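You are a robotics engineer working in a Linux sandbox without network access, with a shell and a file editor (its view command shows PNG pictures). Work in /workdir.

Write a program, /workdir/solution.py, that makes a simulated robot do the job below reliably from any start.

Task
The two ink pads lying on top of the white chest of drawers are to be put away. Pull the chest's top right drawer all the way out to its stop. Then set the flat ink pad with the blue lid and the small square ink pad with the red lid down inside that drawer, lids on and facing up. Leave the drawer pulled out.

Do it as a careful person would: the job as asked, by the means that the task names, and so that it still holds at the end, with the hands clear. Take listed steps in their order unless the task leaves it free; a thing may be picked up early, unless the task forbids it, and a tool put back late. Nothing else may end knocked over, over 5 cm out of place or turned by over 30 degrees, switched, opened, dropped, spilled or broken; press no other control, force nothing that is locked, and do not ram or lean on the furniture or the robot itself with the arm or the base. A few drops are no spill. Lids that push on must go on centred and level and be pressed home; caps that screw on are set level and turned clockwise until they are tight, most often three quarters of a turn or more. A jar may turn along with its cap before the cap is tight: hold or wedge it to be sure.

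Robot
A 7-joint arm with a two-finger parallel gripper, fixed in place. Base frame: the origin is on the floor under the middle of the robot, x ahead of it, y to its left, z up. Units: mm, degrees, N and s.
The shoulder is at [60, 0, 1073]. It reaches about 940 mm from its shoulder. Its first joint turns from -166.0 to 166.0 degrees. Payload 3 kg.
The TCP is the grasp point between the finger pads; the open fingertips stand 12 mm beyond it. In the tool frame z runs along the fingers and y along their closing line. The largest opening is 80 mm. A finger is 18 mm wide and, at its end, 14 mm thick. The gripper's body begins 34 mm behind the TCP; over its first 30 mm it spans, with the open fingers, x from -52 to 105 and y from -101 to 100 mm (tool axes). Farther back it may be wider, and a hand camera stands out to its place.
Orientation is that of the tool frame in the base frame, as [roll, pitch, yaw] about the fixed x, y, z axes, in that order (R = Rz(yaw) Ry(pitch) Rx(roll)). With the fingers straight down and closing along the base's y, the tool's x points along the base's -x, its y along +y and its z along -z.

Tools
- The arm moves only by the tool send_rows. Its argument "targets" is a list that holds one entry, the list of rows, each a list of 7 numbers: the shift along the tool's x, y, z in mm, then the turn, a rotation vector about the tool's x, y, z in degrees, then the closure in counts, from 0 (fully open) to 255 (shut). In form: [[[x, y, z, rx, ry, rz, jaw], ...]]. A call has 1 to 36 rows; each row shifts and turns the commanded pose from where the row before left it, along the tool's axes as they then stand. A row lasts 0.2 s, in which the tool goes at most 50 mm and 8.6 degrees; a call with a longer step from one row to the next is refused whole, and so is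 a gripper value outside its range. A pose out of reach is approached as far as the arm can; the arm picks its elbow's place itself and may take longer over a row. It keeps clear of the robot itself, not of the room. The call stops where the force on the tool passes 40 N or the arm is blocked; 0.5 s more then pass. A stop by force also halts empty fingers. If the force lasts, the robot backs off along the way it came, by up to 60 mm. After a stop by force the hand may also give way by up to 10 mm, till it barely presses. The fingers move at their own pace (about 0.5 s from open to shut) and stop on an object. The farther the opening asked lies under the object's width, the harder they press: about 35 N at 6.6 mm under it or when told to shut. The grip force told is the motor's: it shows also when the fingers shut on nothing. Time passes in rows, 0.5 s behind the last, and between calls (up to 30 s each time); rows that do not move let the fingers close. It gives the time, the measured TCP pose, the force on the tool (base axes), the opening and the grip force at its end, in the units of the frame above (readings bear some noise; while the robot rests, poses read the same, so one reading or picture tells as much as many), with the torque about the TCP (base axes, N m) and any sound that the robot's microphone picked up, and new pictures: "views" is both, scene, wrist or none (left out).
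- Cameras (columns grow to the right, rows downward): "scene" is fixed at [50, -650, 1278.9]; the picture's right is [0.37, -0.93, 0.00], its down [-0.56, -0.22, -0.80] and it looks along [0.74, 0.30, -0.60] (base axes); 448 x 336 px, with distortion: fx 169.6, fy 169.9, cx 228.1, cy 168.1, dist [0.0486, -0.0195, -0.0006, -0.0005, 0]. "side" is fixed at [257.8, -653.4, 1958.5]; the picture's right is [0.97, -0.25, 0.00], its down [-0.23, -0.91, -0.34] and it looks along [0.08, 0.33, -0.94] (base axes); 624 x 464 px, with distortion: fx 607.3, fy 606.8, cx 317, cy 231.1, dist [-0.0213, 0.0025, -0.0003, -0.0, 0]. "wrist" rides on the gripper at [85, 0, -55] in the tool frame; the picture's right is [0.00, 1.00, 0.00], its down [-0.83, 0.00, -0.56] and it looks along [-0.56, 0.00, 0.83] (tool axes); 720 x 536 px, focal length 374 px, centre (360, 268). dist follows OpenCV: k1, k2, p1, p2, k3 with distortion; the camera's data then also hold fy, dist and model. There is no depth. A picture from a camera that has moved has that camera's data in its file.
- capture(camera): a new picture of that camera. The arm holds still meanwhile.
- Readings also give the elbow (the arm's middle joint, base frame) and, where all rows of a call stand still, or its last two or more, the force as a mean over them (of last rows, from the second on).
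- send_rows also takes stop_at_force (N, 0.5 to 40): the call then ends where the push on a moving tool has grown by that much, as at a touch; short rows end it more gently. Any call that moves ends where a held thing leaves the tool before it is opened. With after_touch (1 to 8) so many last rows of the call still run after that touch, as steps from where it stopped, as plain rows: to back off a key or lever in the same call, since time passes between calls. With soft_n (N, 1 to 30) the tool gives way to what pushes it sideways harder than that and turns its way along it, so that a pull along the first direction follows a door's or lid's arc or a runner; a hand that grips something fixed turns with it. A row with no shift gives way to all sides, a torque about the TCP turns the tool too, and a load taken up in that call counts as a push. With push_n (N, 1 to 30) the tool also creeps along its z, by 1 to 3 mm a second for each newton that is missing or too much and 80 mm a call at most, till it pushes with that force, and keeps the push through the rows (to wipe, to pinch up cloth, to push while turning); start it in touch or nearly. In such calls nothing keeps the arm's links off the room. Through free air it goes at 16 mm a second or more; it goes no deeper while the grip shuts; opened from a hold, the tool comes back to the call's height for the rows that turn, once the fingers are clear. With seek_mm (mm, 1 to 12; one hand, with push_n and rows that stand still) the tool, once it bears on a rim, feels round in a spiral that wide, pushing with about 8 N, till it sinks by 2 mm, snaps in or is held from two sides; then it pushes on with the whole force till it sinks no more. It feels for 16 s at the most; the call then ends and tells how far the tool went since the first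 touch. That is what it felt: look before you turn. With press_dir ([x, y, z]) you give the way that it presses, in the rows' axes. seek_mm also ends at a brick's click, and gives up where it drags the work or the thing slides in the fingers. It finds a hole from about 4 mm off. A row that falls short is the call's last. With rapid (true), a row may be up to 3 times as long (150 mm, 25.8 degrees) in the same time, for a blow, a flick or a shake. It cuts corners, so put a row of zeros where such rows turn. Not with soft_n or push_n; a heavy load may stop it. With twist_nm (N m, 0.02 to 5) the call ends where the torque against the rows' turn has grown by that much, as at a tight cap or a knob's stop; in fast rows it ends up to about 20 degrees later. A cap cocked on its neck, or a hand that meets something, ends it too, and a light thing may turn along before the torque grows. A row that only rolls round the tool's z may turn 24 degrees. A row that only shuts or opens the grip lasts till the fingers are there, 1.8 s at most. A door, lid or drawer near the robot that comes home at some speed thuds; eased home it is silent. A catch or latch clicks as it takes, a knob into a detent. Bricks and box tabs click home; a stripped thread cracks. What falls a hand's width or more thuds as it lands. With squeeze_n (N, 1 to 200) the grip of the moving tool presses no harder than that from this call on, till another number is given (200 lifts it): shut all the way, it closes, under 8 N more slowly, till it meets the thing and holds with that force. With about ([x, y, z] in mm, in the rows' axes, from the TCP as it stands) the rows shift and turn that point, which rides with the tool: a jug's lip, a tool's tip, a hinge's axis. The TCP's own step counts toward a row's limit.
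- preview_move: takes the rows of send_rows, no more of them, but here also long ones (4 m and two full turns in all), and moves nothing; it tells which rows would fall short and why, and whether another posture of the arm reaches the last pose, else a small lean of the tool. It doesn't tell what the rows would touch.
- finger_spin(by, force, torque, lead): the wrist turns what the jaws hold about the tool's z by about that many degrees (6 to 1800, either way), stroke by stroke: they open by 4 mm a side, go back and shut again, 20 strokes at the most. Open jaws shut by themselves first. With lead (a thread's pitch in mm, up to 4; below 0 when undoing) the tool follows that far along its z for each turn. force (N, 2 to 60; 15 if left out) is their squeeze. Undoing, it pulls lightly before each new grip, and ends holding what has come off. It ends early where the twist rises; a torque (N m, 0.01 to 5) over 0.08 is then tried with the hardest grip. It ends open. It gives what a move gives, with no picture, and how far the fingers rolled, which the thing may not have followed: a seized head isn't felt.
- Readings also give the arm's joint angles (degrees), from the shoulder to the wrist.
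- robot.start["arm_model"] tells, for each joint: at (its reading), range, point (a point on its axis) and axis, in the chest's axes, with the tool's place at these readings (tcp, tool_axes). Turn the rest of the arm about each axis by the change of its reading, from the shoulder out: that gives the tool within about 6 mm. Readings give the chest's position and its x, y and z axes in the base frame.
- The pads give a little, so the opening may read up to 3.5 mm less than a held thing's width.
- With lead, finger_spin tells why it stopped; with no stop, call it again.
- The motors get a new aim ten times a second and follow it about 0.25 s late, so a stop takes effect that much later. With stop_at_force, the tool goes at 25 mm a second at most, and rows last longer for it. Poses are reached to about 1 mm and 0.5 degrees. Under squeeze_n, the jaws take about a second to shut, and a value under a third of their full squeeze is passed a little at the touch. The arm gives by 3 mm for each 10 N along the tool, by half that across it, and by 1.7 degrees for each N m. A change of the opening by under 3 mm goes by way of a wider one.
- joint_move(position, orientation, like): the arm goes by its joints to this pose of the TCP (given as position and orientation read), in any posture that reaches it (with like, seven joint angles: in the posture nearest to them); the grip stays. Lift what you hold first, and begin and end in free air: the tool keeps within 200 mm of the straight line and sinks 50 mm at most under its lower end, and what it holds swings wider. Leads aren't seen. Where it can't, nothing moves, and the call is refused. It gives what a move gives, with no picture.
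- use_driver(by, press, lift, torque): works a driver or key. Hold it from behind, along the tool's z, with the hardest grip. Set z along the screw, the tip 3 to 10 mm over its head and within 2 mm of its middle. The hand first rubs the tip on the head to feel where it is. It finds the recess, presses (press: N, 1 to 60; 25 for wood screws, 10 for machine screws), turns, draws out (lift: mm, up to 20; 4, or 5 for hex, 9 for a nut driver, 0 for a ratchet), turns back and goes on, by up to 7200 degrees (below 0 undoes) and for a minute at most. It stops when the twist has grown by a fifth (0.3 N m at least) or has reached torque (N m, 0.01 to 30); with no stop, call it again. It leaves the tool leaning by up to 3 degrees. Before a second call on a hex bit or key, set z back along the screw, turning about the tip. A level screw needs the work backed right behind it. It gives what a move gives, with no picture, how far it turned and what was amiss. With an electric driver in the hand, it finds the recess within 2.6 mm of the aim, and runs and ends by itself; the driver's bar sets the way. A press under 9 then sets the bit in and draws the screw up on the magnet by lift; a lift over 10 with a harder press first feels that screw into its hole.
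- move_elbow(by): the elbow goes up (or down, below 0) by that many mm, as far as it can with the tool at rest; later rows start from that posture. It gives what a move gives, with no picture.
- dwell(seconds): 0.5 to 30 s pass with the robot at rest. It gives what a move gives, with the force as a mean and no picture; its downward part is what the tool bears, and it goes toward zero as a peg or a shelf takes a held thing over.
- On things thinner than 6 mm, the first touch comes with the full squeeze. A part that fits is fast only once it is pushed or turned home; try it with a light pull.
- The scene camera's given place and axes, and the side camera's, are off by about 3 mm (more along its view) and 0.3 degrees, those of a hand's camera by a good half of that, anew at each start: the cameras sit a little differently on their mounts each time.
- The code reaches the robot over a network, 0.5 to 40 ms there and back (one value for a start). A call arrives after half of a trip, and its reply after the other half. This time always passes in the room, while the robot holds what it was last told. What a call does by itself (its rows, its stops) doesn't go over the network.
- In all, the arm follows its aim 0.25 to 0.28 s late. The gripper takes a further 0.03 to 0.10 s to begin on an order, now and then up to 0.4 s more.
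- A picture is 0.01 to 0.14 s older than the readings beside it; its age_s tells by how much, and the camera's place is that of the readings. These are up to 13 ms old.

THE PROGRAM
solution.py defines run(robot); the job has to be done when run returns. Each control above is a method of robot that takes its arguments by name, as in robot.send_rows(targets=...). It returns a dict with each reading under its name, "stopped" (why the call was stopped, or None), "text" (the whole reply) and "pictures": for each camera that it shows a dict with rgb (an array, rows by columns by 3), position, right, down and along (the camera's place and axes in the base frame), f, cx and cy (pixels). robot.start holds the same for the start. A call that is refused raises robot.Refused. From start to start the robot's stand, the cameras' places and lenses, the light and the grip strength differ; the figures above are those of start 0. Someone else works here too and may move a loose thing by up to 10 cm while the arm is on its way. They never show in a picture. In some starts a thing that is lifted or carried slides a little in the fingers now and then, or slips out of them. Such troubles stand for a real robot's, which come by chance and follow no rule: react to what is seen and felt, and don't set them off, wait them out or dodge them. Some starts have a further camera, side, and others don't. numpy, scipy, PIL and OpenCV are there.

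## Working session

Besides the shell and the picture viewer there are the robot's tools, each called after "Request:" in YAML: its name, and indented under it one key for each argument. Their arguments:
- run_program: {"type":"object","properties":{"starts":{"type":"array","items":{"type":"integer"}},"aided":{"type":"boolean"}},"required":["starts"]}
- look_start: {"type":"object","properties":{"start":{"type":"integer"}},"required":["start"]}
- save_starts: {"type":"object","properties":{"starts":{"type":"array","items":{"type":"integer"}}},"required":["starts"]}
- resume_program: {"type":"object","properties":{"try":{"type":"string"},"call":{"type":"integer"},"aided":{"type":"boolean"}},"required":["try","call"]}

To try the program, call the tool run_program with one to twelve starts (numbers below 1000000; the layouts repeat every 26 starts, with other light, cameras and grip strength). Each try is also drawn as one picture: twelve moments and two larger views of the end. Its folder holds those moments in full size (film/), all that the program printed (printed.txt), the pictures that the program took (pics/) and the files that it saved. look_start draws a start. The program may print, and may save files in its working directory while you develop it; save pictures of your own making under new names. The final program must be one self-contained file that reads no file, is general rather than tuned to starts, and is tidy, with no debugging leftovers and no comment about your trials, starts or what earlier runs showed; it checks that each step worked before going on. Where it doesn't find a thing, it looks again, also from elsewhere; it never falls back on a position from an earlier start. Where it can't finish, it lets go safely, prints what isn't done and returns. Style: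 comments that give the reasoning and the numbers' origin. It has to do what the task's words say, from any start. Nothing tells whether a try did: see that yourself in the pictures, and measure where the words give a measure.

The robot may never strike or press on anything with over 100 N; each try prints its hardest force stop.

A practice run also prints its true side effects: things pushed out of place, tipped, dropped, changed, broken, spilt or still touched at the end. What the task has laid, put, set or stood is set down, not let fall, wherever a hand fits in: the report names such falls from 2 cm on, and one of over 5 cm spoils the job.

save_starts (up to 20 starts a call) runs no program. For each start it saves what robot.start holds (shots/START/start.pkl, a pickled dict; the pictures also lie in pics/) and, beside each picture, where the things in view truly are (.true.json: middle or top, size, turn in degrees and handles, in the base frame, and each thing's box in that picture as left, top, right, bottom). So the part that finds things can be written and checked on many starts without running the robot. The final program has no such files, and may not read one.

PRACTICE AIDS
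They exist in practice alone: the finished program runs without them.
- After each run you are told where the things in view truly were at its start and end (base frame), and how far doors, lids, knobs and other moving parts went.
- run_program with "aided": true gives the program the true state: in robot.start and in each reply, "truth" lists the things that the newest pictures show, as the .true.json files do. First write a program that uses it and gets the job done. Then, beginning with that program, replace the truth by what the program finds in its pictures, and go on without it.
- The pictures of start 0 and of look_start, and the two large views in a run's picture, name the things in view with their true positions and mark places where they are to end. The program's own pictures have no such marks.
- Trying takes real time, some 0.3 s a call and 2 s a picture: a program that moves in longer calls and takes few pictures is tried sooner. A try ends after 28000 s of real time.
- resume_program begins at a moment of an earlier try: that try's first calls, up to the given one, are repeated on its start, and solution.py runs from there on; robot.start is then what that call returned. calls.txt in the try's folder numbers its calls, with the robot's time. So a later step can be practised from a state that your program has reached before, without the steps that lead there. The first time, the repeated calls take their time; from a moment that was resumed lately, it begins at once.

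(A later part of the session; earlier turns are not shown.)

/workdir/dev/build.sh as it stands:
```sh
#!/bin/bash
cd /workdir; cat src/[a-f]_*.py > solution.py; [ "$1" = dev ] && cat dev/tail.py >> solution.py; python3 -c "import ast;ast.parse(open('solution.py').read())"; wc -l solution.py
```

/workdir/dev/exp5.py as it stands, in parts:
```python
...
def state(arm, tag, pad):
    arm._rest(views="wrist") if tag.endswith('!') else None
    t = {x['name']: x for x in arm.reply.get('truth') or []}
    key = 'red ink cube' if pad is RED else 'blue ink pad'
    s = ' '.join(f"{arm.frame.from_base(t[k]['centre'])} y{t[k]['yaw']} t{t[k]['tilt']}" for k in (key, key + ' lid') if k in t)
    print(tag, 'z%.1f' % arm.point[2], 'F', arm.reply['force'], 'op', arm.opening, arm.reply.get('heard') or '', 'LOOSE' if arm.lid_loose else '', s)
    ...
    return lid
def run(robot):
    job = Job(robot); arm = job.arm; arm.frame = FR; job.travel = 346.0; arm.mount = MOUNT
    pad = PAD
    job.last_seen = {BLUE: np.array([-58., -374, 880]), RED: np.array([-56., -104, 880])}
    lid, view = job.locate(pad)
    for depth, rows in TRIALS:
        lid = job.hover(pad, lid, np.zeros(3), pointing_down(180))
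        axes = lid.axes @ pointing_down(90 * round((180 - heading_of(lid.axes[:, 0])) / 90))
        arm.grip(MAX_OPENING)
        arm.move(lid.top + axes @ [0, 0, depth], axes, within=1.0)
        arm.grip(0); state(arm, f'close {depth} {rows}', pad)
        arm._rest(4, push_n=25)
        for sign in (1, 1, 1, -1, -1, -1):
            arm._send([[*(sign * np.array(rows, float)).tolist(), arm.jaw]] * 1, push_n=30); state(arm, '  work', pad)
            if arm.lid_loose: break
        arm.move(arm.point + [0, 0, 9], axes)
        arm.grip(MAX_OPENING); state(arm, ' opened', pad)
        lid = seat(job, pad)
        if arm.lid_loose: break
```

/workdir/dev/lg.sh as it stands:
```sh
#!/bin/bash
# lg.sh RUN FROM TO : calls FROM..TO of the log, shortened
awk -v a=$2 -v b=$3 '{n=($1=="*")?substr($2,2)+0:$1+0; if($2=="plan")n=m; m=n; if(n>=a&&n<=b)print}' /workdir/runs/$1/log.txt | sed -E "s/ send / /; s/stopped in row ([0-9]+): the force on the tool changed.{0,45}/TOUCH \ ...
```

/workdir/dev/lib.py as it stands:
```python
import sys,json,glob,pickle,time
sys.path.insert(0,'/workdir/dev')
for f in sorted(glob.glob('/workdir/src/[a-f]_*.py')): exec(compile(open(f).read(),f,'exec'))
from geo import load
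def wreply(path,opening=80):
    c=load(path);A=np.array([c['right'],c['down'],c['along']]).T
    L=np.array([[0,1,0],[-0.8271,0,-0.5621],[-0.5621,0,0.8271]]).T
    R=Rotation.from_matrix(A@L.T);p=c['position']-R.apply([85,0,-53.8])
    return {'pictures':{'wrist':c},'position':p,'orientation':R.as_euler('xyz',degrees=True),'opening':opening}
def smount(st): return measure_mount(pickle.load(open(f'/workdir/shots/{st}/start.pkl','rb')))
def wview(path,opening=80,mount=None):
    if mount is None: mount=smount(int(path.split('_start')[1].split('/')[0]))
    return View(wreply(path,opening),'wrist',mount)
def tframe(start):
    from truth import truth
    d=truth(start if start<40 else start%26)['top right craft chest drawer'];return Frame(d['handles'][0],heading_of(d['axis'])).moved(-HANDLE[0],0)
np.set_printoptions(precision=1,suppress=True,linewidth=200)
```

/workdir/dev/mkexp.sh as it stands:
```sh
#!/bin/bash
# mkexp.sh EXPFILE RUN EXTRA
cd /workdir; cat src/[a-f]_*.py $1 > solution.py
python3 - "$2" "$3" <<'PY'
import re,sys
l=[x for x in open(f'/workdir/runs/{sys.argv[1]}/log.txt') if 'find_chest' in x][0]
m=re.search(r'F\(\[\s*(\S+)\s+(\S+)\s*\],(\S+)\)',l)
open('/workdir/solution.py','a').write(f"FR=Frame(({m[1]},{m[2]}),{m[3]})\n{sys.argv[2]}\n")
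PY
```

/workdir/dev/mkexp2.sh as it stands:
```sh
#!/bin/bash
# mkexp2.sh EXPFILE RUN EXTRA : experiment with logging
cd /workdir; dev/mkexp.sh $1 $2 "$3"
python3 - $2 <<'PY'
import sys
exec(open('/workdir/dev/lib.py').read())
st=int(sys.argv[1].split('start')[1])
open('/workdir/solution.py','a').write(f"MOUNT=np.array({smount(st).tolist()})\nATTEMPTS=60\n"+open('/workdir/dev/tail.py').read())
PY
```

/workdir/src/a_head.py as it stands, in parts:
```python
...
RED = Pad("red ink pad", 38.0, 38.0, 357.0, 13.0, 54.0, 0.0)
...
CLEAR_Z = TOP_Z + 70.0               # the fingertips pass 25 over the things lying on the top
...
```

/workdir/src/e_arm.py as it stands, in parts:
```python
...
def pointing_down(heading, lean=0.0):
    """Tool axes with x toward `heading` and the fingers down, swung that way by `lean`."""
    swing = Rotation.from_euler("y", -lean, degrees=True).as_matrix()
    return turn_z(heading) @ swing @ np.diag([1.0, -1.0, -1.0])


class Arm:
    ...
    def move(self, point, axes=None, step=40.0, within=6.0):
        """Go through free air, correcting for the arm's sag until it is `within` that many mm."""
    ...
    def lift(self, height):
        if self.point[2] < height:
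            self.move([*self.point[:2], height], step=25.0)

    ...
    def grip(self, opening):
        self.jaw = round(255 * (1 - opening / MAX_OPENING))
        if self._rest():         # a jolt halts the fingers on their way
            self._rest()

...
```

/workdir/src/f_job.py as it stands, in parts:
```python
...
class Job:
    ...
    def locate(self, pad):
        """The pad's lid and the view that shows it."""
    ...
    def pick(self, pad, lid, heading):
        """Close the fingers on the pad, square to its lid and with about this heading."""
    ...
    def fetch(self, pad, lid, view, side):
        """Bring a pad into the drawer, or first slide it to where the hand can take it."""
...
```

```bash
cd /workdir && python3 - <<'EOF'
s=open('dev/exp5.py').read()
s=s[:s.index('def run(robot)')]+'''def run(robot):
    job = Job(robot); arm = job.arm; arm.frame = FR; job.travel = 346.0; arm.mount = MOUNT
    pad = RED
    job.last_seen = {RED: np.array([-56., -104, 880])}
    lid, view = job.locate(pad)
    job.pick(pad, lid, 180)
    arm.lift(913)
    arm.move([214, 20, 913], pointing_down(180)); arm.move([214, 20, 830])
    arm.grip(80); state(arm, 'dropped!', pad)
    job.last_seen[pad] = arm.point
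    lid, view = job.locate(pad)
    if AGAIN:
        job.fetch(pad, lid, view, 1)
        arm.lift(CLEAR_Z); state(arm, 'end!', pad)
'''
open('dev/exp9.py','w').write(s)
EOF
dev/mkexp2.sh dev/exp9.py 023_start100 "AGAIN=0"
```

```text
(no output)
```

Request:
resume_program:
  try: "023_start100"
  call: 76
  aided: true

```text
start 100: the program ran to its end; ended at 165 s after 22 calls; force stops 0; side effects: ink red was dropped, not set down; picture: runs/035_start100/film.png
truly, at the start (base frame, mm): top right craft chest drawer middle [827.0, -84.0, 735.0], slid to 0.0 (shut 0.0, open 343.0); blue ink pad middle [722.0, 290.0, 867.0], turned -90.0 degrees; red ink cube middle [720.0, 20.0, 867.0], turned -90.0 degrees; red ink cube lid middle [720.0, 20.0, 874.0], turned -90.0 degrees
truly, at the end (base frame, mm): top right craft chest drawer middle [484.0, -84.0, 735.0], slid to 343.0 (shut 0.0, open 343.0); blue ink pad middle [433.0, -12.0, 707.0], turned 0.0 degrees; top right craft chest drawer inside top [541.0, -84.0, 699.0], turned -90.0 degrees; red ink cube middle [451.0, -103.0, 707.0], turned -90.0 degrees; red ink cube lid middle [451.0, -103.0, 713.0], turned -90.0 degrees; orange ink pad lid middle [526.0, -144.0, 713.0], turned -93.0 degrees; blue ink pad lid middle [433.0, -12.0, 713.0], turned 0.0 degrees; pink ink pad lid middle [526.0, -22.0, 713.0], turned -87.0 degrees; orange ink pad middle [526.0, -144.0, 707.0], turned -93.0 degrees; pink ink pad middle [526.0, -22.0, 707.0], turned -87.0 degrees; purple ink pad lid middle [626.0, -144.0, 713.0], turned -87.0 degrees; brown ink pad lid middle [626.0, -22.0, 713.0], turned -90.0 degrees; brown ink pad middle [626.0, -22.0, 707.0], turned -90.0 degrees; kitchen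 scale tare button middle [737.0, -189.0, 879.0], slid to -0.0 (shut 0.0, open 2.0); kitchen scale middle [820.0, -130.0, 869.0], turned -87.0 degrees; gift box lid middle [575.0, -460.0, 816.0], turned -84.0 degrees
truly, parts that move: top right craft chest drawer slides from 0 (shut) to 343 (open) mm: 0 at the start, 0 to 343 on the way, 343 at the end; kitchen scale tare button slides from 0 (shut) to 2 (open) mm: -0 at the start, -0 to -0 on the way, -0 at the end
dropped! z829.7 F [-0.4, 0.6, 0.6] op 79.5   [215.2  18.8 707. ] y-90.0 t0 [215.2  18.8 713. ] y-90.0 t0
```

```bash
cd /workdir && dev/mkexp2.sh dev/exp9.py 023_start100 "AGAIN=1"
```

```text
(no output)
```

Request:
resume_program:
  try: "023_start100"
  call: 76
  aided: true

```text
start 100: the program crashed; ended at 174 s after 26 calls; force stops 0; side effects: ink red was dropped, not set down; picture: runs/036_start100/film.png
truly, at the start (base frame, mm): top right craft chest drawer middle [827.0, -84.0, 735.0], slid to 0.0 (shut 0.0, open 343.0); blue ink pad middle [722.0, 290.0, 867.0], turned -90.0 degrees; red ink cube middle [720.0, 20.0, 867.0], turned -90.0 degrees; red ink cube lid middle [720.0, 20.0, 874.0], turned -90.0 degrees
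truly, at the end (base frame, mm): top right craft chest drawer middle [484.0, -84.0, 735.0], slid to 343.0 (shut 0.0, open 343.0); blue ink pad middle [433.0, -12.0, 707.0], turned 0.0 degrees; top right craft chest drawer inside top [541.0, -84.0, 699.0], turned -90.0 degrees; red ink cube middle [454.0, -102.0, 707.0], turned -90.0 degrees; red ink cube lid middle [454.0, -102.0, 713.0], turned -90.0 degrees; blue ink pad lid middle [433.0, -12.0, 713.0], turned 0.0 degrees; orange ink pad lid middle [526.0, -144.0, 713.0], turned -93.0 degrees; pink ink pad lid middle [526.0, -22.0, 713.0], turned -87.0 degrees; kitchen scale tare button middle [737.0, -189.0, 879.0], slid to -0.0 (shut 0.0, open 2.0); orange ink pad middle [526.0, -144.0, 707.0], turned -93.0 degrees; pink ink pad middle [526.0, -22.0, 707.0], turned -87.0 degrees; purple ink pad lid middle [626.0, -144.0, 713.0], turned -87.0 degrees; brown ink pad lid middle [626.0, -22.0, 713.0], turned -90.0 degrees; purple ink pad middle [626.0, -144.0, 707.0], turned -87.0 degrees; brown ink pad middle [626.0, -22.0, 707.0], turned -90.0 degrees; kitchen scale middle [820.0, -130.0, 869.0], turned -87.0 degrees
truly, parts that move: top right craft chest drawer slides from 0 (shut) to 343 (open) mm: 0 at the start, 0 to 343 on the way, 343 at the end; kitchen scale tare button slides from 0 (shut) to 2 (open) mm: -0 at the start, -0 to -0 on the way, -0 at the end
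dropped! z832.2 F [-0.2, -0.7, -1.0] op 79.8   [212.2  17.7 707. ] y-90.0 t0 [212.2  17.7 713. ] y-90.0 t0
Traceback (most recent call last):
  File "solution.py", line 1235, in run
    try: _run(_Spy(robot))
         ~~~~^^^^^^^^^^^^^
  File "solution.py", line 1177, in run
    job.fetch(pad, lid, view, 1)
    ~~~~~~~~~^^^^^^^^^^^^^^^^^^^
  File "solution.py", line 1203, in g
    r = f(*a, **k)
  File "solution.py", line 1068, in fetch
    spot = self.choose_spot(pad, side)
  File "solution.py", line 1203, in g
    r = f(*a, **k)
  File "solution.py", line 854, in choose_spot
    raise Failure(f"there is no free place for the {pad.name} in the drawer")
<run_path>.Failure: there is no free place for the red ink pad in the drawer
```

```bash
cd /workdir && sed -i 's/        job.fetch(pad, lid, view, 1)/        job.pick(pad, lid, 180); job.carry(pad, np.array([214., 22]))/' dev/exp9.py && dev/mkexp2.sh dev/exp9.py 023_start100 "AGAIN=1"
```

```text
(no output)
```

Request:
resume_program:
  try: "023_start100"
  call: 76
  aided: true

```text
start 100: the program crashed; ended at 172 s after 29 calls; force stops 0; side effects: chest drawer8 is still touched; ink red was dropped, not set down; picture: runs/037_start100/film.png
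truly, at the start (base frame, mm): top right craft chest drawer middle [827.0, -84.0, 735.0], slid to 0.0 (shut 0.0, open 343.0); blue ink pad middle [722.0, 290.0, 867.0], turned -90.0 degrees; red ink cube middle [720.0, 20.0, 867.0], turned -90.0 degrees; red ink cube lid middle [720.0, 20.0, 874.0], turned -90.0 degrees
truly, at the end (base frame, mm): top right craft chest drawer middle [484.0, -84.0, 735.0], slid to 342.7 (shut 0.0, open 343.0); blue ink pad middle [433.0, -12.0, 707.0], turned 0.0 degrees; top right craft chest drawer inside top [541.0, -84.0, 699.0], turned -90.0 degrees; red ink cube middle [454.0, -135.0, 707.0], turned -88.0 degrees; red ink cube lid middle [454.0, -135.0, 713.0], turned -88.0 degrees; orange ink pad lid middle [526.0, -144.0, 713.0], turned -93.0 degrees; orange ink pad middle [526.0, -144.0, 707.0], turned -93.0 degrees; blue ink pad lid middle [433.0, -12.0, 713.0], turned 0.0 degrees; pink ink pad lid middle [526.0, -22.0, 713.0], turned -87.0 degrees; pink ink pad middle [526.0, -22.0, 707.0], turned -87.0 degrees; purple ink pad lid middle [626.0, -144.0, 713.0], turned -87.0 degrees; brown ink pad lid middle [626.0, -22.0, 713.0], turned -90.0 degrees; kitchen scale tare button middle [737.0, -189.0, 879.0], slid to -0.0 (shut 0.0, open 2.0); gift box middle [575.0, -460.0, 800.0], turned -84.0 degrees; gift box lid middle [575.0, -460.0, 816.0], turned -84.0 degrees; kitchen scale middle [820.0, -130.0, 869.0], turned -87.0 degrees
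truly, parts that move: top right craft chest drawer slides from 0 (shut) to 343 (open) mm: 0 at the start, 0 to 343 on the way, 342.7 at the end; kitchen scale tare button slides from 0 (shut) to 2 (open) mm: -0 at the start, -0 to -0 on the way, -0 at the end
dropped! z829.8 F [0.7, 0.7, 0.0] op 79.6   [212.2  50.7 707. ] y-88.0 t0 [212.2  50.7 713. ] y-88.0 t0
Traceback (most recent call last):
  File "solution.py", line 1235, in run
    try: _run(_Spy(robot))
         ~~~~^^^^^^^^^^^^^
  File "solution.py", line 1177, in run
    job.pick(pad, lid, 180); job.carry(pad, np.array([214., 22]))
    ~~~~~~~~^^^^^^^^^^^^^^^
  File "solution.py", line 1203, in g
    r = f(*a, **k)
  File "solution.py", line 985, in pick
    raise Failure(f"a finger met something beside the {pad.name}")
<run_path>.Failure: a finger met something beside the red ink pad
```

```bash
cd /workdir && sed -i 's/arm.grip(80); state/arm.grip(42); state/; s/arm.move(\[214, 20, 913\], pointing_down(180)); arm.move(\[214, 20, 830\])/arm.move([214, 12, 913], pointing_down(180)); arm.move([214, 12, 830])/' dev/exp9.py && dev/mkexp2.sh dev/exp9.py 023_start100 "AGAIN=1"
```

```text
(no output)
```

Request:
resume_program:
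  try: "023_start100"
  call: 76
  aided: true

```text
start 100: the program ran to its end; ended at 194 s after 41 calls; force stops 0; side effects: none; picture: runs/038_start100/film.png
truly, at the start (base frame, mm): top right craft chest drawer middle [827.0, -84.0, 735.0], slid to 0.0 (shut 0.0, open 343.0); blue ink pad middle [722.0, 290.0, 867.0], turned -90.0 degrees; red ink cube middle [720.0, 20.0, 867.0], turned -90.0 degrees; red ink cube lid middle [720.0, 20.0, 874.0], turned -90.0 degrees
truly, at the end (base frame, mm): top right craft chest drawer middle [485.0, -84.0, 735.0], slid to 342.6 (shut 0.0, open 343.0); blue ink pad middle [433.0, -12.0, 707.0], turned 0.0 degrees; top right craft chest drawer inside top [541.0, -84.0, 699.0], turned -90.0 degrees; red ink cube middle [455.0, -106.0, 707.0], turned -90.0 degrees; red ink cube lid middle [455.0, -106.0, 713.0], turned -90.0 degrees; orange ink pad lid middle [526.0, -144.0, 713.0], turned -93.0 degrees; blue ink pad lid middle [433.0, -12.0, 713.0], turned 0.0 degrees; orange ink pad middle [526.0, -144.0, 707.0], turned -93.0 degrees; pink ink pad lid middle [526.0, -22.0, 713.0], turned -87.0 degrees; pink ink pad middle [526.0, -22.0, 707.0], turned -87.0 degrees; purple ink pad lid middle [626.0, -144.0, 713.0], turned -87.0 degrees; brown ink pad lid middle [626.0, -22.0, 713.0], turned -90.0 degrees; brown ink pad middle [626.0, -22.0, 707.0], turned -90.0 degrees; kitchen scale tare button middle [737.0, -189.0, 879.0], slid to -0.0 (shut 0.0, open 2.0); kitchen scale middle [820.0, -130.0, 869.0], turned -87.0 degrees; gift box lid middle [575.0, -460.0, 816.0], turned -84.0 degrees
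truly, parts that move: top right craft chest drawer slides from 0 (shut) to 343 (open) mm: 0 at the start, 0 to 343 on the way, 342.6 at the end; kitchen scale tare button slides from 0 (shut) to 2 (open) mm: -0 at the start, -0 to -0 on the way, -0 at the end
dropped! z831.5 F [-0.2, -0.7, -1.0] op 41.7   [212.2   9.7 707. ] y-90.0 t0 [212.2   9.7 713. ] y-90.0 t0
end! z931.1 F [1.0, 0.2, -1.2] op 53.5   [211.2  21.7 707. ] y-90.0 t0 [211.2  21.7 713. ] y-90.0 t0
```

```bash
cd /workdir && sed -i "s/if th\['name'\].startswith(('blue ink', 'red ink')): t += f\" \[{th\['name'\].replace(' ink pad','').replace(' ink cube','')} {fr.from_base(th\['centre'\])}\]\"/if th['name'].startswith(('blue ink', 'red ink', 'bundle')): t += f\" [{th['name'].replace(' ink pad','').replace(' ink cube','').replace('bundle of envelopes','env')} {fr.from_base(th['centre'])} y{(th.get('yaw',0)-fr.heading+180)%360-180:.0f} t{th.get('tilt')}]\"/" dev/tail.py && grep -n "bundle" dev/tail.py && dev/build.sh dev
```

```text
42:                if th['name'].startswith(('blue ink', 'red ink', 'bundle')): t += f" [{th['name'].replace(' ink pad','').replace(' ink cube','').replace('bundle of envelopes','env')} {fr.from_base(th['centre'])} y{(th.get('yaw',0)-fr.heading+180)%360-180:.0f} t{th.get('tilt')}]"
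1195 solution.py
```

Request:
run_program:
  starts: [919,313]
  aided: true

```text
start 919: the program ran to its end; ended at 274 s after 158 calls; force stops 0; side effects: none; picture: runs/039_start919/film.png
truly, at the start (base frame, mm): top right craft chest drawer middle [715.0, 596.0, 735.0], slid to 0.0 (shut 0.0, open 343.0); blue ink pad middle [376.0, 787.0, 867.0], turned -45.0 degrees; red ink cube middle [566.0, 594.0, 867.0], turned -45.0 degrees; red ink cube lid middle [566.0, 594.0, 874.0], turned -45.0 degrees; kitchen scale tare button middle [726.0, 458.0, 879.0], slid to -0.0 (shut 0.0, open 2.0)
truly, at the end (base frame, mm): top right craft chest drawer middle [472.0, 354.0, 735.0], slid to 342.9 (shut 0.0, open 343.0); blue ink pad middle [383.0, 365.0, 707.0], turned 45.0 degrees; top right craft chest drawer inside top [513.0, 394.0, 699.0], turned -45.0 degrees; red ink cube lid middle [465.0, 313.0, 713.0], turned -45.0 degrees; blue ink pad lid middle [383.0, 365.0, 713.0], turned 45.0 degrees; orange ink pad lid middle [544.0, 341.0, 713.0], turned -48.0 degrees; pink ink pad lid middle [458.0, 427.0, 713.0], turned -42.0 degrees; kitchen scale tare button middle [726.0, 458.0, 879.0], slid to -0.0 (shut 0.0, open 2.0); orange ink pad middle [544.0, 341.0, 707.0], turned -48.0 degrees; pink ink pad middle [458.0, 427.0, 707.0], turned -42.0 degrees; purple ink pad lid middle [615.0, 411.0, 713.0], turned -42.0 degrees; brown ink pad lid middle [529.0, 498.0, 713.0], turned -45.0 degrees; purple ink pad middle [615.0, 411.0, 707.0], turned -42.0 degrees; brown ink pad middle [529.0, 498.0, 707.0], turned -45.0 degrees; kitchen scale middle [742.0, 559.0, 869.0], turned -42.0 degrees; bundle of envelopes middle [553.0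, 733.0, 867.0], turned -40.0 degrees
truly, parts that move: top right craft chest drawer slides from 0 (shut) to 343 (open) mm: 0 at the start, 0 to 343 on the way, 342.9 at the end; kitchen scale tare button slides from 0 (shut) to 2 (open) mm: -0 at the start, -0 to -0 on the way, -0 at the end; second right craft chest drawer slides from 0 (shut) to 343 (open) mm: 0 at the start, 0 to 0 on the way, 0 at the end; stamp press lid turns from 0 (shut) to 178 (open) degrees: -0 at the start, -0 to -0 on the way, -0 at the end; top left craft chest drawer slides from 0 (shut) to 343 (open) mm: 0 at the start, 0 to 0 on the way, 0 at the end; third right craft chest drawer slides from 0 (shut) to 343 (open) mm: 0 at the start, 0 to 0 on the way, 0 at the end; spray bottle trigger turns from 0 (shut) to 20 (open) degrees: -0 at the start, -0 to -0 on the way, -0 at the end; second left craft chest drawer slides from 0 (shut) to 343 (open) mm: 0 at the start, 0 to 0 on the way, 0 at the end
Trying again: the lid of the red ink pad came loose in the grip.
Both ink pads lie in the drawer, and the drawer is out at its stop.

start 313: the program ran to its end; ended at 236 s after 138 calls; force stops 0; side effects: none; picture: runs/039_start313/film.png
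truly, at the start (base frame, mm): top right craft chest drawer middle [715.0, 596.0, 735.0], slid to 0.0 (shut 0.0, open 343.0); blue ink pad middle [376.0, 787.0, 867.0], turned -45.0 degrees; red ink cube middle [565.0, 594.0, 867.0], turned -45.0 degrees; blue ink pad lid middle [376.0, 787.0, 874.0], turned -45.0 degrees; red ink cube lid middle [565.0, 594.0, 874.0], turned -45.0 degrees
truly, at the end (base frame, mm): top right craft chest drawer middle [472.0, 354.0, 735.0], slid to 342.9 (shut 0.0, open 343.0); blue ink pad middle [384.0, 364.0, 707.0], turned 45.0 degrees; top right craft chest drawer inside top [513.0, 394.0, 699.0], turned -45.0 degrees; red ink cube lid middle [469.0, 312.0, 713.0], turned -45.0 degrees; blue ink pad lid middle [384.0, 364.0, 713.0], turned 45.0 degrees; orange ink pad lid middle [544.0, 341.0, 713.0], turned -48.0 degrees; pink ink pad lid middle [458.0, 427.0, 713.0], turned -42.0 degrees; kitchen scale tare button middle [726.0, 458.0, 879.0], slid to -0.0 (shut 0.0, open 2.0); orange ink pad middle [544.0, 341.0, 707.0], turned -48.0 degrees; pink ink pad middle [458.0, 427.0, 707.0], turned -42.0 degrees; purple ink pad lid middle [615.0, 412.0, 713.0], turned -42.0 degrees; brown ink pad lid middle [529.0, 498.0, 713.0], turned -45.0 degrees; purple ink pad middle [615.0, 412.0, 707.0], turned -42.0 degrees; brown ink pad middle [529.0, 498.0, 707.0], turned -45.0 degrees; kitchen scale middle [742.0, 559.0, 869.0], turned -42.0 degrees; bundle of envelopes middle [551.0, 736.0, 867.0], turned -41.0 degrees
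truly, parts that move: top right craft chest drawer slides from 0 (shut) to 343 (open) mm: 0 at the start, 0 to 343 on the way, 342.9 at the end; kitchen scale tare button slides from 0 (shut) to 2 (open) mm: -0 at the start, -0 to -0 on the way, -0 at the end; second right craft chest drawer slides from 0 (shut) to 343 (open) mm: 0 at the start, 0 to 0 on the way, 0 at the end; stamp press lid turns from 0 (shut) to 178 (open) degrees: -0 at the start, -0 to -0 on the way, -0 at the end; top left craft chest drawer slides from 0 (shut) to 343 (open) mm: 0 at the start, 0 to 0 on the way, 0 at the end; third right craft chest drawer slides from 0 (shut) to 343 (open) mm: 0 at the start, 0 to 0 on the way, 0 at the end; second left craft chest drawer slides from 0 (shut) to 343 (open) mm: 0 at the start, 0 to 0 on the way, 0 at the end
Both ink pads lie in the drawer, and the drawer is out at its stop.
```

```bash
cd /workdir && for r in $(ls runs | tail -2); do echo $r; dev/lg.sh $r 34 75 "s/ q\[.*e\[[^]]*\]//; s/ \[(red|blue lid)[^]]*\][^]]*\]//g" | grep -E "push_n|plan|hover|locate" | head -32; done
```

```text
039_start313
* @37 locate( blu) -> (Lid([ -58.2 -376.1 880. ],90.1,tilt 0.0) )
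* plan -> (90.1 ([ -52. -376.] [ -42. -366.] [ -44. -220.] [ -30. -212.]))
* @40 hover( blu Lid([ -58.2 -376.1 880. ],90.1,tilt 0.0) [-3. -1.3 14.6] ) -> Lid([ -58.5 -376.2 880. ],90.4,tilt 0.0)
45 3 {'push_n': 5.0} t85.9 p[ -55.4 -377.6 894.3] F[0.8, 0.1, 4.4] op 0.1 [blue [ -51. -377. 867.] y90 t0] [env [-145.7 -215.8 867. ] y94 t0]
46 4 {'push_n': 5.0} t87.2 p[ -44.7 -367.6 894.5] F[-0.9, 0.2, 4.4] op 0.1 [blue [ -40.4 -366.4 867. ] y90 t0] [env [-145.7 -215.8 867. ] y94 t0]
47 36 {'push_n': 5.0} t94.9 p[ -46.9 -224.4 894.5] F[-0.7, -0.2, 5.7] op 0.1 [blue [ -42.5 -222.9 867. ] y90 t0] [env [-145.7 -215.8 867. ] y94 t0]
48 1 {'push_n': 5.0} t95.7 p[ -46.7 -220.6 894.3] F[-0.4, 1.0, 5.3] op 0.1 [blue [ -42.5 -220.1 867. ] y90 t0] [env [-145.7 -215.8 867. ] y94 t0]
49 4 {'push_n': 5.0} t97.0 p[ -33.6 -212.1 894.4] F[-0.5, -0.4, 4.1] op 0.1 [blue [ -29.7 -211.6 867. ] y90 t0] [env [-145.7 -215.8 867. ] y94 t0]
* @54 locate( blu) -> (Lid([ -29.4 -211.7 880. ],90.0,tilt 0.0) )
* plan -> (90.0 ())
* @59 hover( blu Lid([ -29.4 -211.7 880. ],90.0,tilt 0.0) [-0. 8. 0.] ) -> Lid([ -29.5 -211.2 880. ],90.1,tilt 0.0)
039_start919
* @38 locate( blu) -> (Lid([ -57.5 -373.4 880. ],90.1,tilt 0.0) )
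* plan -> (90.1 ([ -42. -362.] [ -44. -224.] [ -36. -216.] [ -28. -216.]))
* @40 hover( blu Lid([ -57.5 -373.4 880. ],90.1,tilt 0.0) [-3. -1.3 14.6] ) -> Lid([ -57.7 -373.5 880. ],90.3,tilt 0.0)
44 5 {'push_n': 5.0} t87.7 p[ -45.4 -363.3 894.6] F[-0.6, 1.0, 5.0] op 0.1 [blue [ -41.9 -362.1 867. ] y90 t0] [env [-144.8 -210.3 867. ] y95 t0]
45 35 {'push_n': 5.0} t95.3 p[ -45.7 -227.2 894.4] F[-0.2, 0.6, 5.3] op 0.1 [blue [ -43. -225.6 867. ] y90 t0] [env [-144.8 -210.3 867. ] y95 t0]
46 3 {'push_n': 5.0} t96.4 p[ -39.4 -216.9 894.4] F[-0.2, 1.1, 4.2] op 0.1 [blue [ -35.9 -215.7 867. ] y90 t0] [env [-144.8 -210.3 867. ] y95 t0]
47 3 {'push_n': 5.0} t97.5 p[ -31.3 -217.3 894.3] F[0.6, 0.2, 4.6] op 0.1 [blue [ -28.1 -216.4 867. ] y90 t0] [env [-144.8 -210.3 867. ] y95 t0]
* @52 locate( blu) -> (Lid([ -28. -216.1 880. ],90.0,tilt 0.0) )
* plan -> (90.0 ())
* @56 hover( blu Lid([ -28. -216.1 880. ],90.0,tilt 0.0) [-0. 8. 0.] ) -> Lid([ -27.8 -216.5 880. ],90.2,tilt 0.0)
```

```bash
cd /workdir && ls runs/039_start313/film | head -20; python3 - <<'EOF'
import cv2,glob
fs=sorted(glob.glob('/workdir/runs/021_start100/film/*'))
print([ (f.split('/')[-1],cv2.imread(f).shape) for f in fs][:16])
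a=cv2.imread('/workdir/start0/pics/000_side.png'); b=cv2.imread(fs[0]); c=cv2.imread(fs[7])
h=700
r=lambda im: cv2.resize(im,(int(im.shape[1]*h/im.shape[0]),h),interpolation=cv2.INTER_CUBIC)
import numpy as np
H,W=b.shape[:2]
cv2.imwrite('/workdir/dev/v.png',np.hstack([r(a),r(b[int(H*.1):int(H*.5),int(W*.45):int(W*.75)])]))
EOF
```

```text
00_0s.png
01_16s.png
02_28s.png
03_52s.png
04_76s.png
05_95s.png
06_115s.png
07_130s.png
08_155s.png
09_186s.png
10_208s.png
11_236s.png
[('00_0s.png', (400, 640, 3)), ('01_22s.png', (400, 640, 3)), ('02_43s.png', (400, 640, 3)), ('03_65s.png', (400, 640, 3)), ('04_88s.png', (400, 640, 3)), ('05_105s.png', (400, 640, 3)), ('06_117s.png', (400, 640, 3)), ('07_145s.png', (400, 640, 3)), ('08_172s.png', (400, 640, 3)), ('09_202s.png', (400, 640, 3)), ('10_241s.png', (400, 640, 3)), ('11_272s.png', (400, 640, 3))]
```

View /workdir/dev/v.png

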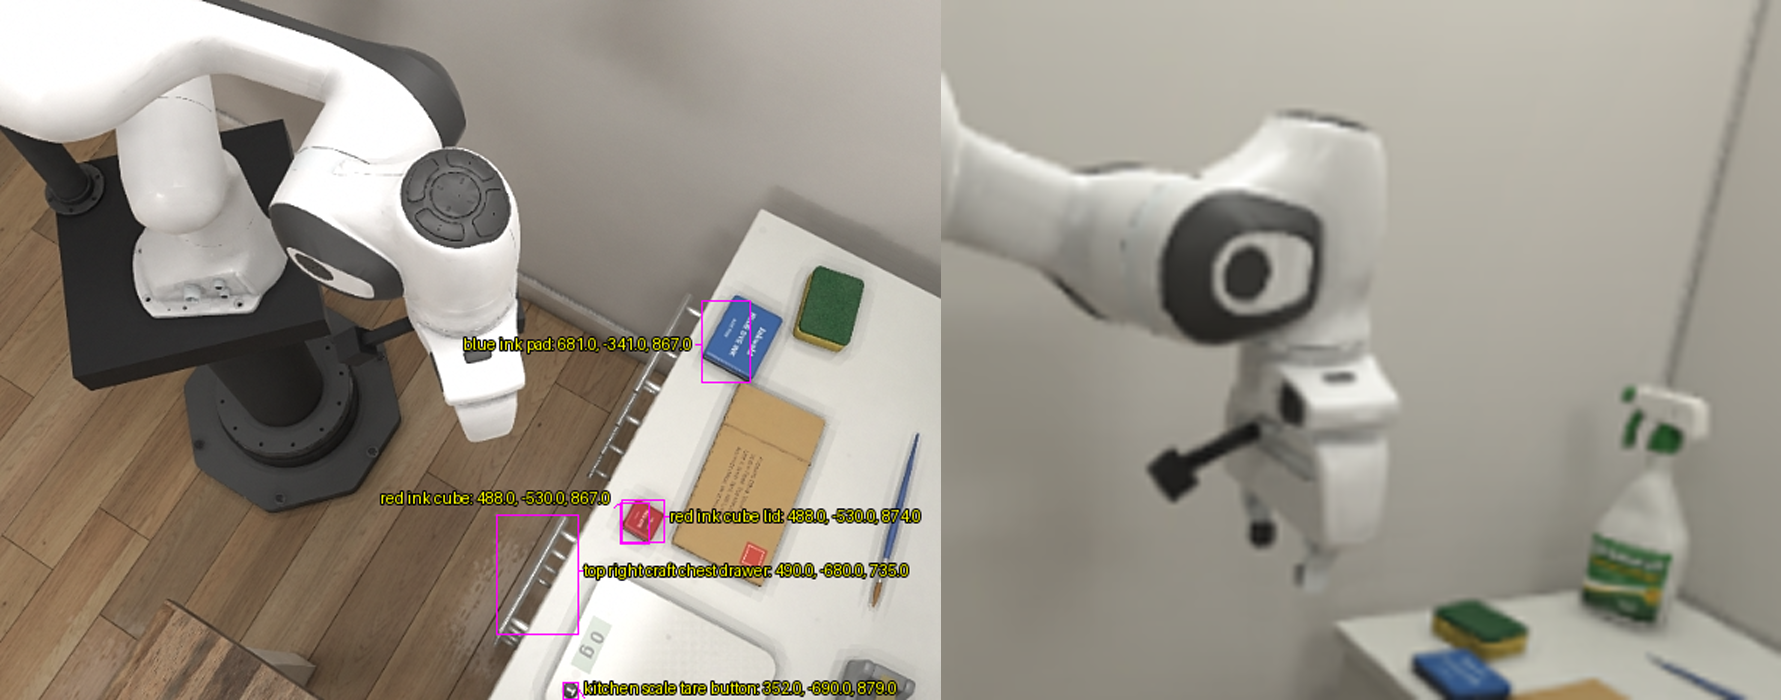

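```bash
cd /workdir && ls dev src && wc -l src/*.py && cat dev/build.sh && cat src/a_head.py
```

```text
dev:
base.py
build.sh
exp1.py
exp2.py
exp3.py
exp4.py
exp5.py
exp6.py
exp7.py
exp8.py
exp9.py
final_021.py
final_034.py
geo.py
kin.py
lg.sh
lib.py
m_scene_0.png
m_scene_18.png
m_scene_9.png
m_side_0.png
m_side_18.png
m_side_9.png
m_wrist_0.png
m_wrist_18.png
m_wrist_9.png
mkexp.sh
mkexp2.sh
mont.py
o1.txt
o2.txt
rep.py
show.py
sum2.sh
t1.py
t2.py
t3.py
t4.py
t5.py
t6.py
t7.py
t8.py
tail.py
truth.py
v.png

src:
a_head.py
b_view.py
c_see.py
d_plan.py
e_arm.py
f_job.py
   98 src/a_head.py
  138 src/b_view.py
  162 src/c_see.py
  108 src/d_plan.py
  136 src/e_arm.py
  499 src/f_job.py
 1141 total
#!/bin/bash
cd /workdir; cat src/[a-f]_*.py > solution.py; [ "$1" = dev ] && cat dev/tail.py >> solution.py; python3 -c "import ast;ast.parse(open('solution.py').read())"; wc -l solution.py
"""Put the two ink pads from the top of the chest of drawers into its top right drawer.

1. Find the chest by the outline of its white top and set up a frame on it.
2. Pull the drawer a third of the way by its handle.  A hand on the handle would run into the
   robot's own base further on, so the fingers then draw the front panel to the stop from above.
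3. For each pad: look, slide it if it is out of reach or the fingers have no room beside it,
   pick it up, set it down by touch on free drawer floor, and press its lid home.  A pad that
   has been moved or has slipped from the fingers is looked for and fetched again.
4. Look again at the drawer and both pads, and mend what is not right.

Units are mm, degrees and N.  Places are given in the chest's frame (u, v, z): u points out of
the chest's front, v to the right of someone facing it, z up from the floor.  u = 0 is the front
edge of the top and v = 0 the middle of the right-hand drawers.
"""
from collections import namedtuple
from functools import partial
from operator import attrgetter

import cv2
import numpy as np
from scipy.optimize import least_squares
from scipy.sparse import diags
from scipy.sparse.csgraph import dijkstra
from scipy.spatial.transform import Rotation

UP = np.array([0.0, 0.0, 1.0])

# The furniture, measured in hand-camera pictures taken from several known poses.
TOP_Z = 860.0                        # height of the chest's top
TOP_LEFT, TOP_RIGHT = -566.0, 194.0  # v of the top's side edges
TOP_DEPTH = 430.0
HANDLE = np.array([24.5, 0.0, 750.5])  # middle of the shut drawer's bar
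BAR_THICKNESS = 12.0
PANEL_Z = 837.0                      # upper edge of the drawer's front panel
PANEL_INNER, PANEL_OUTER = -33.0, -14.0  # u of its two faces with the drawer shut
PANEL_HALF_WIDTH = 186.0
FRONT_WALL = -46.0                   # u of the box's inner front wall with the drawer shut
BOX_HALF_WIDTH = 138.0               # inside
RIM_Z, FLOOR_Z = 800.0, 699.0

# The hand, from the robot's description (tool axes, from the TCP).
FINGER_TIP, FINGER_HALF_WIDTH, FINGER_THICKNESS = 12.0, 9.0, 14.0
MAX_OPENING = 80.0
HAND_HALF_SPAN, HAND_BACK, HAND_CAMERA = 101.0, 52.0, 105.0
SHOULDER = np.array([60.0, 0.0, 1073.0])
REACH = 795.0                        # of the upright hand, level from the shoulder (807 at most)
REACH_PER_DEGREE = 3.0               # gained by leaning the fingers outward, lost by the reverse
WRIST_RANGE = (-100.0, 205.0)        # the last joint's range, with some left for the elbow's swing

# The pads, measured like the furniture.  Hue limits are degrees on the colour circle.  The
# fingers open to `opening` round a pad and take it `offset` from its middle, toward the camera:
# that keeps the back of the hand off the drawer's front wall.
Pad = namedtuple("Pad", "name length width hue hue_spread opening offset")
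BLUE = Pad("blue ink pad", 94.0, 68.0, 215.0, 20.0, 80.0, 8.0)
RED = Pad("red ink pad", 38.0, 38.0, 357.0, 13.0, 54.0, 0.0)
PAD_HEIGHT, LID_HEIGHT, CORNER_RADIUS = 20.0, 12.0, 6.0
GRIP_DEPTH = 6.5                     # TCP under the lid's top: the tips clear the surface by 1.5
CLEAR_Z = TOP_Z + 70.0               # the fingertips pass 25 over the things lying on the top


class Failure(Exception):
    """A step that could not be done or made good."""


class Lost(Failure):
    """A thing that no view shows, so that trying again is of no use."""


def turn_z(degrees):
    return Rotation.from_euler("z", degrees, degrees=True).as_matrix()


def heading_of(vector):
    return float(np.degrees(np.arctan2(vector[1], vector[0])))


def tool_axes(reply):
    return Rotation.from_euler("xyz", reply["orientation"], degrees=True).as_matrix()


class Frame:
    """A level frame standing on the floor: its origin and heading in the base frame."""

    def __init__(self, origin=(0.0, 0.0), heading=0.0):
        self.origin = np.array([origin[0], origin[1], 0.0])
        self.heading = heading
        self.axes = turn_z(heading)

    def to_base(self, point):
        return self.origin + np.asarray(point, float) @ self.axes.T

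    def from_base(self, point):
        return (np.asarray(point, float) - self.origin) @ self.axes

    def moved(self, du, dv, turn=0.0):
        return Frame(self.to_base([du, dv, 0.0]), self.heading + turn)
```

```bash
cd /workdir && cat src/d_plan.py
```

```text
# ---------------------------------------------------------------------------------- planning

# Maps cover the front of the top and the open drawer: rows are u, columns are v.
CELL = 2.0
MAP_US, MAP_VS = np.arange(-300, 340, CELL), np.arange(TOP_LEFT, TOP_RIGHT, CELL)
MAP = np.stack(np.meshgrid(MAP_US, MAP_VS, indexing="ij"), -1)
MAP_U, MAP_V = MAP[..., 0], MAP[..., 1]


def cell_of(point):
    return np.unravel_index(np.linalg.norm(MAP - point[:2], axis=-1).argmin(), MAP_U.shape)


def covered(offsets, heading, half_length, half_width):
    """Which of these offsets (u, v) lie in a rectangle whose length runs along `heading`."""
    local = np.abs(offsets @ turn_z(heading)[:2, :2])
    return (local[..., 0] <= half_length) & (local[..., 1] <= half_width)


def under_pad(offsets, pad, heading, margin=0.0):
    return covered(offsets, heading, pad.length / 2 + margin, pad.width / 2 + margin)


def under_fingers(offsets, pad, heading):
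    offsets, inner = offsets - pad.offset * turn_z(heading)[:2, 0], pad.opening / 2
    return (covered(offsets, heading, FINGER_HALF_WIDTH, inner + FINGER_THICKNESS)
            & ~covered(offsets, heading, FINGER_HALF_WIDTH, inner))


def see_clutter(view, frame, level, surface):
    """Map of the coloured or very dark things on a white or grey `surface` (a mask)."""
    # The things about are 1 to 3 cm high, so the map is drawn at the height of their tops.
    rgb, seen = view.plan(cv2.blur(view.rgb, (3, 3)), frame, MAP_US, MAP_VS, level + 15)
    seen &= surface
    if seen.sum() < 100:
        return np.zeros(seen.shape, bool)
    # The bare surface is the half with the least colour; it gives the camera's colour cast.
    colour = rgb.min(axis=2) / (rgb.max(axis=2) + 1)
    bare = np.median(rgb[seen & (colour >= np.median(colour[seen]))], axis=0)
    rgb /= np.maximum(bare, 1)
    return seen & ((rgb.min(axis=2) < 0.75 * rgb.max(axis=2)) | (rgb.max(axis=2) < 0.25))


def crowding(clutter, footprint, pad, heading, blur):
    """For every cell, the area (mm^2) of clutter under a footprint centred there.

    The clutter is blurred by `blur` mm, so that coming close to it costs something too.
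    """
    span = np.arange(-66, 67, CELL)          # holds the larger pad and the fingers at any heading
    kernel = footprint(np.stack(np.meshgrid(span, span, indexing="ij"), -1), pad, heading)
    blurred = cv2.GaussianBlur(clutter.astype(np.float32), (0, 0), blur / CELL)
    return np.maximum(cv2.filter2D(blurred, -1, kernel.astype(np.float32)), 0) * CELL ** 2


def cheapest_ways(cost, start):
    """Summed cost per mm from the cell `start` to every cell, and each cell's forerunner."""
    columns = cost.shape[1]
    steps = {1: 1.0, columns: 1.0, columns - 1: 2 ** 0.5, columns + 1: 2 ** 0.5}
    flat = cost.ravel()
    graph = diags([(flat[:-k] + flat[k:]) / 2 * length * CELL for k, length in steps.items()],
                  list(steps), format="csr")
    total, before = dijkstra(graph, directed=False, return_predecessors=True,
                             indices=np.ravel_multi_index(start, cost.shape))
    return total.reshape(cost.shape), before


def wrist_turn(point, heading, shoulder):
    """The hand's heading counted from the way to the shoulder: about minus the last joint."""
    # The count wraps round in the part of the circle that the joint does not reach.
    return (heading - heading_of(shoulder - point) + 135) % 360 - 135


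def plan_grasp(pad, lid, clutter, allowed, hand_fits, shoulder):
    """The heading to take a pad with, and the way to slide it first (empty if there is no need).

    `allowed` tells where the pad's middle may be, hand_fits(heading, margin) where the hand can
    take it.  Costs are counted in mm of sliding.  Clutter weighs so much that a detour of some
    centimetres is better than an overlap of one millimetre.
    """
    yaw, here = heading_of(lid.axes[:, 0]), cell_of(lid.top)
    clutter = clutter & ~under_pad(MAP - lid.top[:2], pad, yaw, margin=5.0)
    in_the_way = crowding(clutter, under_pad, pad, yaw, 2.0)
    sliding, before = cheapest_ways(1 + in_the_way / 10 + 100 * ~allowed, here)
    best = (np.inf, None, None)
    for heading in yaw + np.arange(0, 360, 90 if pad.length == pad.width else 180):
        turn = wrist_turn(lid.top, heading, shoulder)
        if not WRIST_RANGE[0] < turn < WRIST_RANGE[1]:
            continue
        # A slide costs 60 to begin with, and has to end well inside the hand's range.
        cost = np.where(allowed & hand_fits(heading, 6.0), 60 + sliding + in_the_way / 2, np.inf)
        cost[here] = 0.0 if hand_fits(heading, REACH_PER_DEGREE * tilt_of(lid))[here] else np.inf
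        cost += 6 * crowding(clutter, under_fingers, pad, heading, 2.0)
        # Best is the heading that is needed in the drawer, with both fingertips equally high.
        cost += abs(turn - 180) / 20 + 100 * abs(lid.axes[:, 2] @ turn_z(heading)[:, 1])
        if cost.min() < best[0]:
            best = (cost.min(), heading, cost.argmin())
    _, heading, cell = best
    if heading is None:
        raise Failure(f"there is no place where the hand can take the {pad.name}")
    way = [cell]
    while before[way[-1]] >= 0:
        way.append(before[way[-1]])
    if len(way) == 1:
        return heading, []
    corners = cv2.approxPolyDP(MAP.reshape(-1, 2)[way[::-1]].astype(np.float32), 3.0, False)
    return heading, list(corners[1:, 0])
```

```bash
cd /workdir && cat src/e_arm.py
```

```text
# ---------------------------------------------------------------------------------- the arm

ROWS_PER_CALL = 36


def pointing_down(heading, lean=0.0):
    """Tool axes with x toward `heading` and the fingers down, swung that way by `lean`."""
    swing = Rotation.from_euler("y", -lean, degrees=True).as_matrix()
    return turn_z(heading) @ swing @ np.diag([1.0, -1.0, -1.0])


class Arm:
    """The robot's controls, with poses given in `frame`."""

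    def __init__(self, robot):
        self.robot, self.reply = robot, robot.start
        self.frame = Frame()
        self.mount = measure_mount(robot.start)
        self.jaw = 0
        self.lid_loose = False   # a lid pops as it comes loose and snaps as it goes home

    @property
    def point(self):
        return self.frame.from_base(self.reply["position"])

    @property
    def axes(self):
        return self.frame.axes.T @ tool_axes(self.reply)

    @property
    def shoulder(self):
        return self.frame.from_base(SHOULDER)

    @property
    def opening(self):
        return self.reply["opening"]

    @property
    def holding(self):
        return self.reply["finger_force"] > 5 and self.opening > 5

    def _send(self, rows, **options):
        """Returns why the rows were stopped, or None."""
        self.reply = self.robot.send_rows(targets=[rows], **options)
        heard = str(self.reply.get("heard"))
        if "pop" in heard or "snap" in heard:
            self.lid_loose = heard.rfind("pop") > heard.rfind("snap")
        return self.reply["stopped"]

    def _rest(self, rows=1, **options):
        return self._send([[0] * 6 + [self.jaw]] * rows, **options)

    def look(self):
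        self._rest(views="wrist")
        return View(self.reply, "wrist", self.mount)

    def _rows(self, point, axes, step):
        """Rows for a straight line.  The hand turns the way round that its last joint allows."""
        ends = [(self.point, self.axes), (point, self.axes if axes is None else axes)]
        shoulder = self.shoulder
        headings = [heading_of(shoulder - p) + wrist_turn(p, heading_of(a[:, 0]), shoulder)
                    for p, a in ends]
        turn = headings[1] - headings[0]
        first, last = (turn_z(-heading) @ a for heading, (_, a) in zip(headings, ends))
        swing = Rotation.from_matrix(first.T @ last).as_rotvec(degrees=True)
        shift = point - self.point
        # A row may turn by 8.6 degrees.
        count = int(max(np.linalg.norm(shift) / step, (abs(turn) + np.linalg.norm(swing)) / 8)) + 1
        poses = [turn_z(headings[0] + turn * t) @ first
                 @ Rotation.from_rotvec(swing * t, degrees=True).as_matrix()
                 for t in np.linspace(0, 1, count + 1)]
        return [[*(a.T @ shift / count).tolist(),
                 *Rotation.from_matrix(a.T @ b).as_rotvec(degrees=True).tolist(), self.jaw]
                for a, b in zip(poses, poses[1:])]

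    def _go(self, point, axes, step, **options):
        """Send the rows for a straight line; returns why they were stopped, or None."""
        rows = self._rows(np.asarray(point, float), axes, step)
        for first in range(0, len(rows), ROWS_PER_CALL):
            if self._send(rows[first:first + ROWS_PER_CALL], **options):
                return self.reply["stopped"]
        return None

    def move(self, point, axes=None, step=40.0, within=6.0):
        """Go through free air, correcting for the arm's sag until it is `within` that many mm."""
        axes = self.axes if axes is None else axes
        for _ in range(3):
            stopped = self._go(point, axes, step)
            if stopped:
                raise Failure(f"a move was stopped: {stopped}")
            miss = np.linalg.norm(self.point - point)
            if miss < within:
                break
        if miss > 15.0:          # far more than sag explains
            raise Failure("a pose was out of reach")

    def lift(self, height):
        if self.point[2] < height:
            self.move([*self.point[:2], height], step=25.0)

    def feel(self, point, force, step=3.0):
        """Go slowly toward `point`; tells whether the hand met something on the way."""
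        return bool(self._go(point, None, step, stop_at_force=force))

    def press(self, force, shift=(0.0, 0.0)):
        """Keep pressing down with this force, at rest or while going by `shift` (u, v)."""
        options = dict(push_n=force, press_dir=(self.axes.T @ -UP).tolist())
        if np.any(shift):
            stopped = self._go(self.point + [*shift, 0.0], None, 4.0, **options)
        else:
            stopped = self._rest(4, **options)
        if stopped:
            raise Failure(f"pressing was stopped: {stopped}")

    def grip(self, opening):
        self.jaw = round(255 * (1 - opening / MAX_OPENING))
        if self._rest():         # a jolt halts the fingers on their way
            self._rest()

    def raise_elbow(self):
        """Bring the elbow back into the upright plane through shoulder and hand.

        Left alone it creeps sideways from move to move, until joints run into their limits.
        """
        joints = self.reply["joint angles"]
        if abs(joints[2]) < 20:
            return
        position = self.reply["position"]
        like = [heading_of(position - SHOULDER), 0, 0, joints[3], 0, *joints[5:]]
        try:
            self.reply = self.robot.joint_move(position=position, like=like,
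                                               orientation=self.reply["orientation"])
        except self.robot.Refused:
            self.reply = self.robot.move_elbow(by=300)
```

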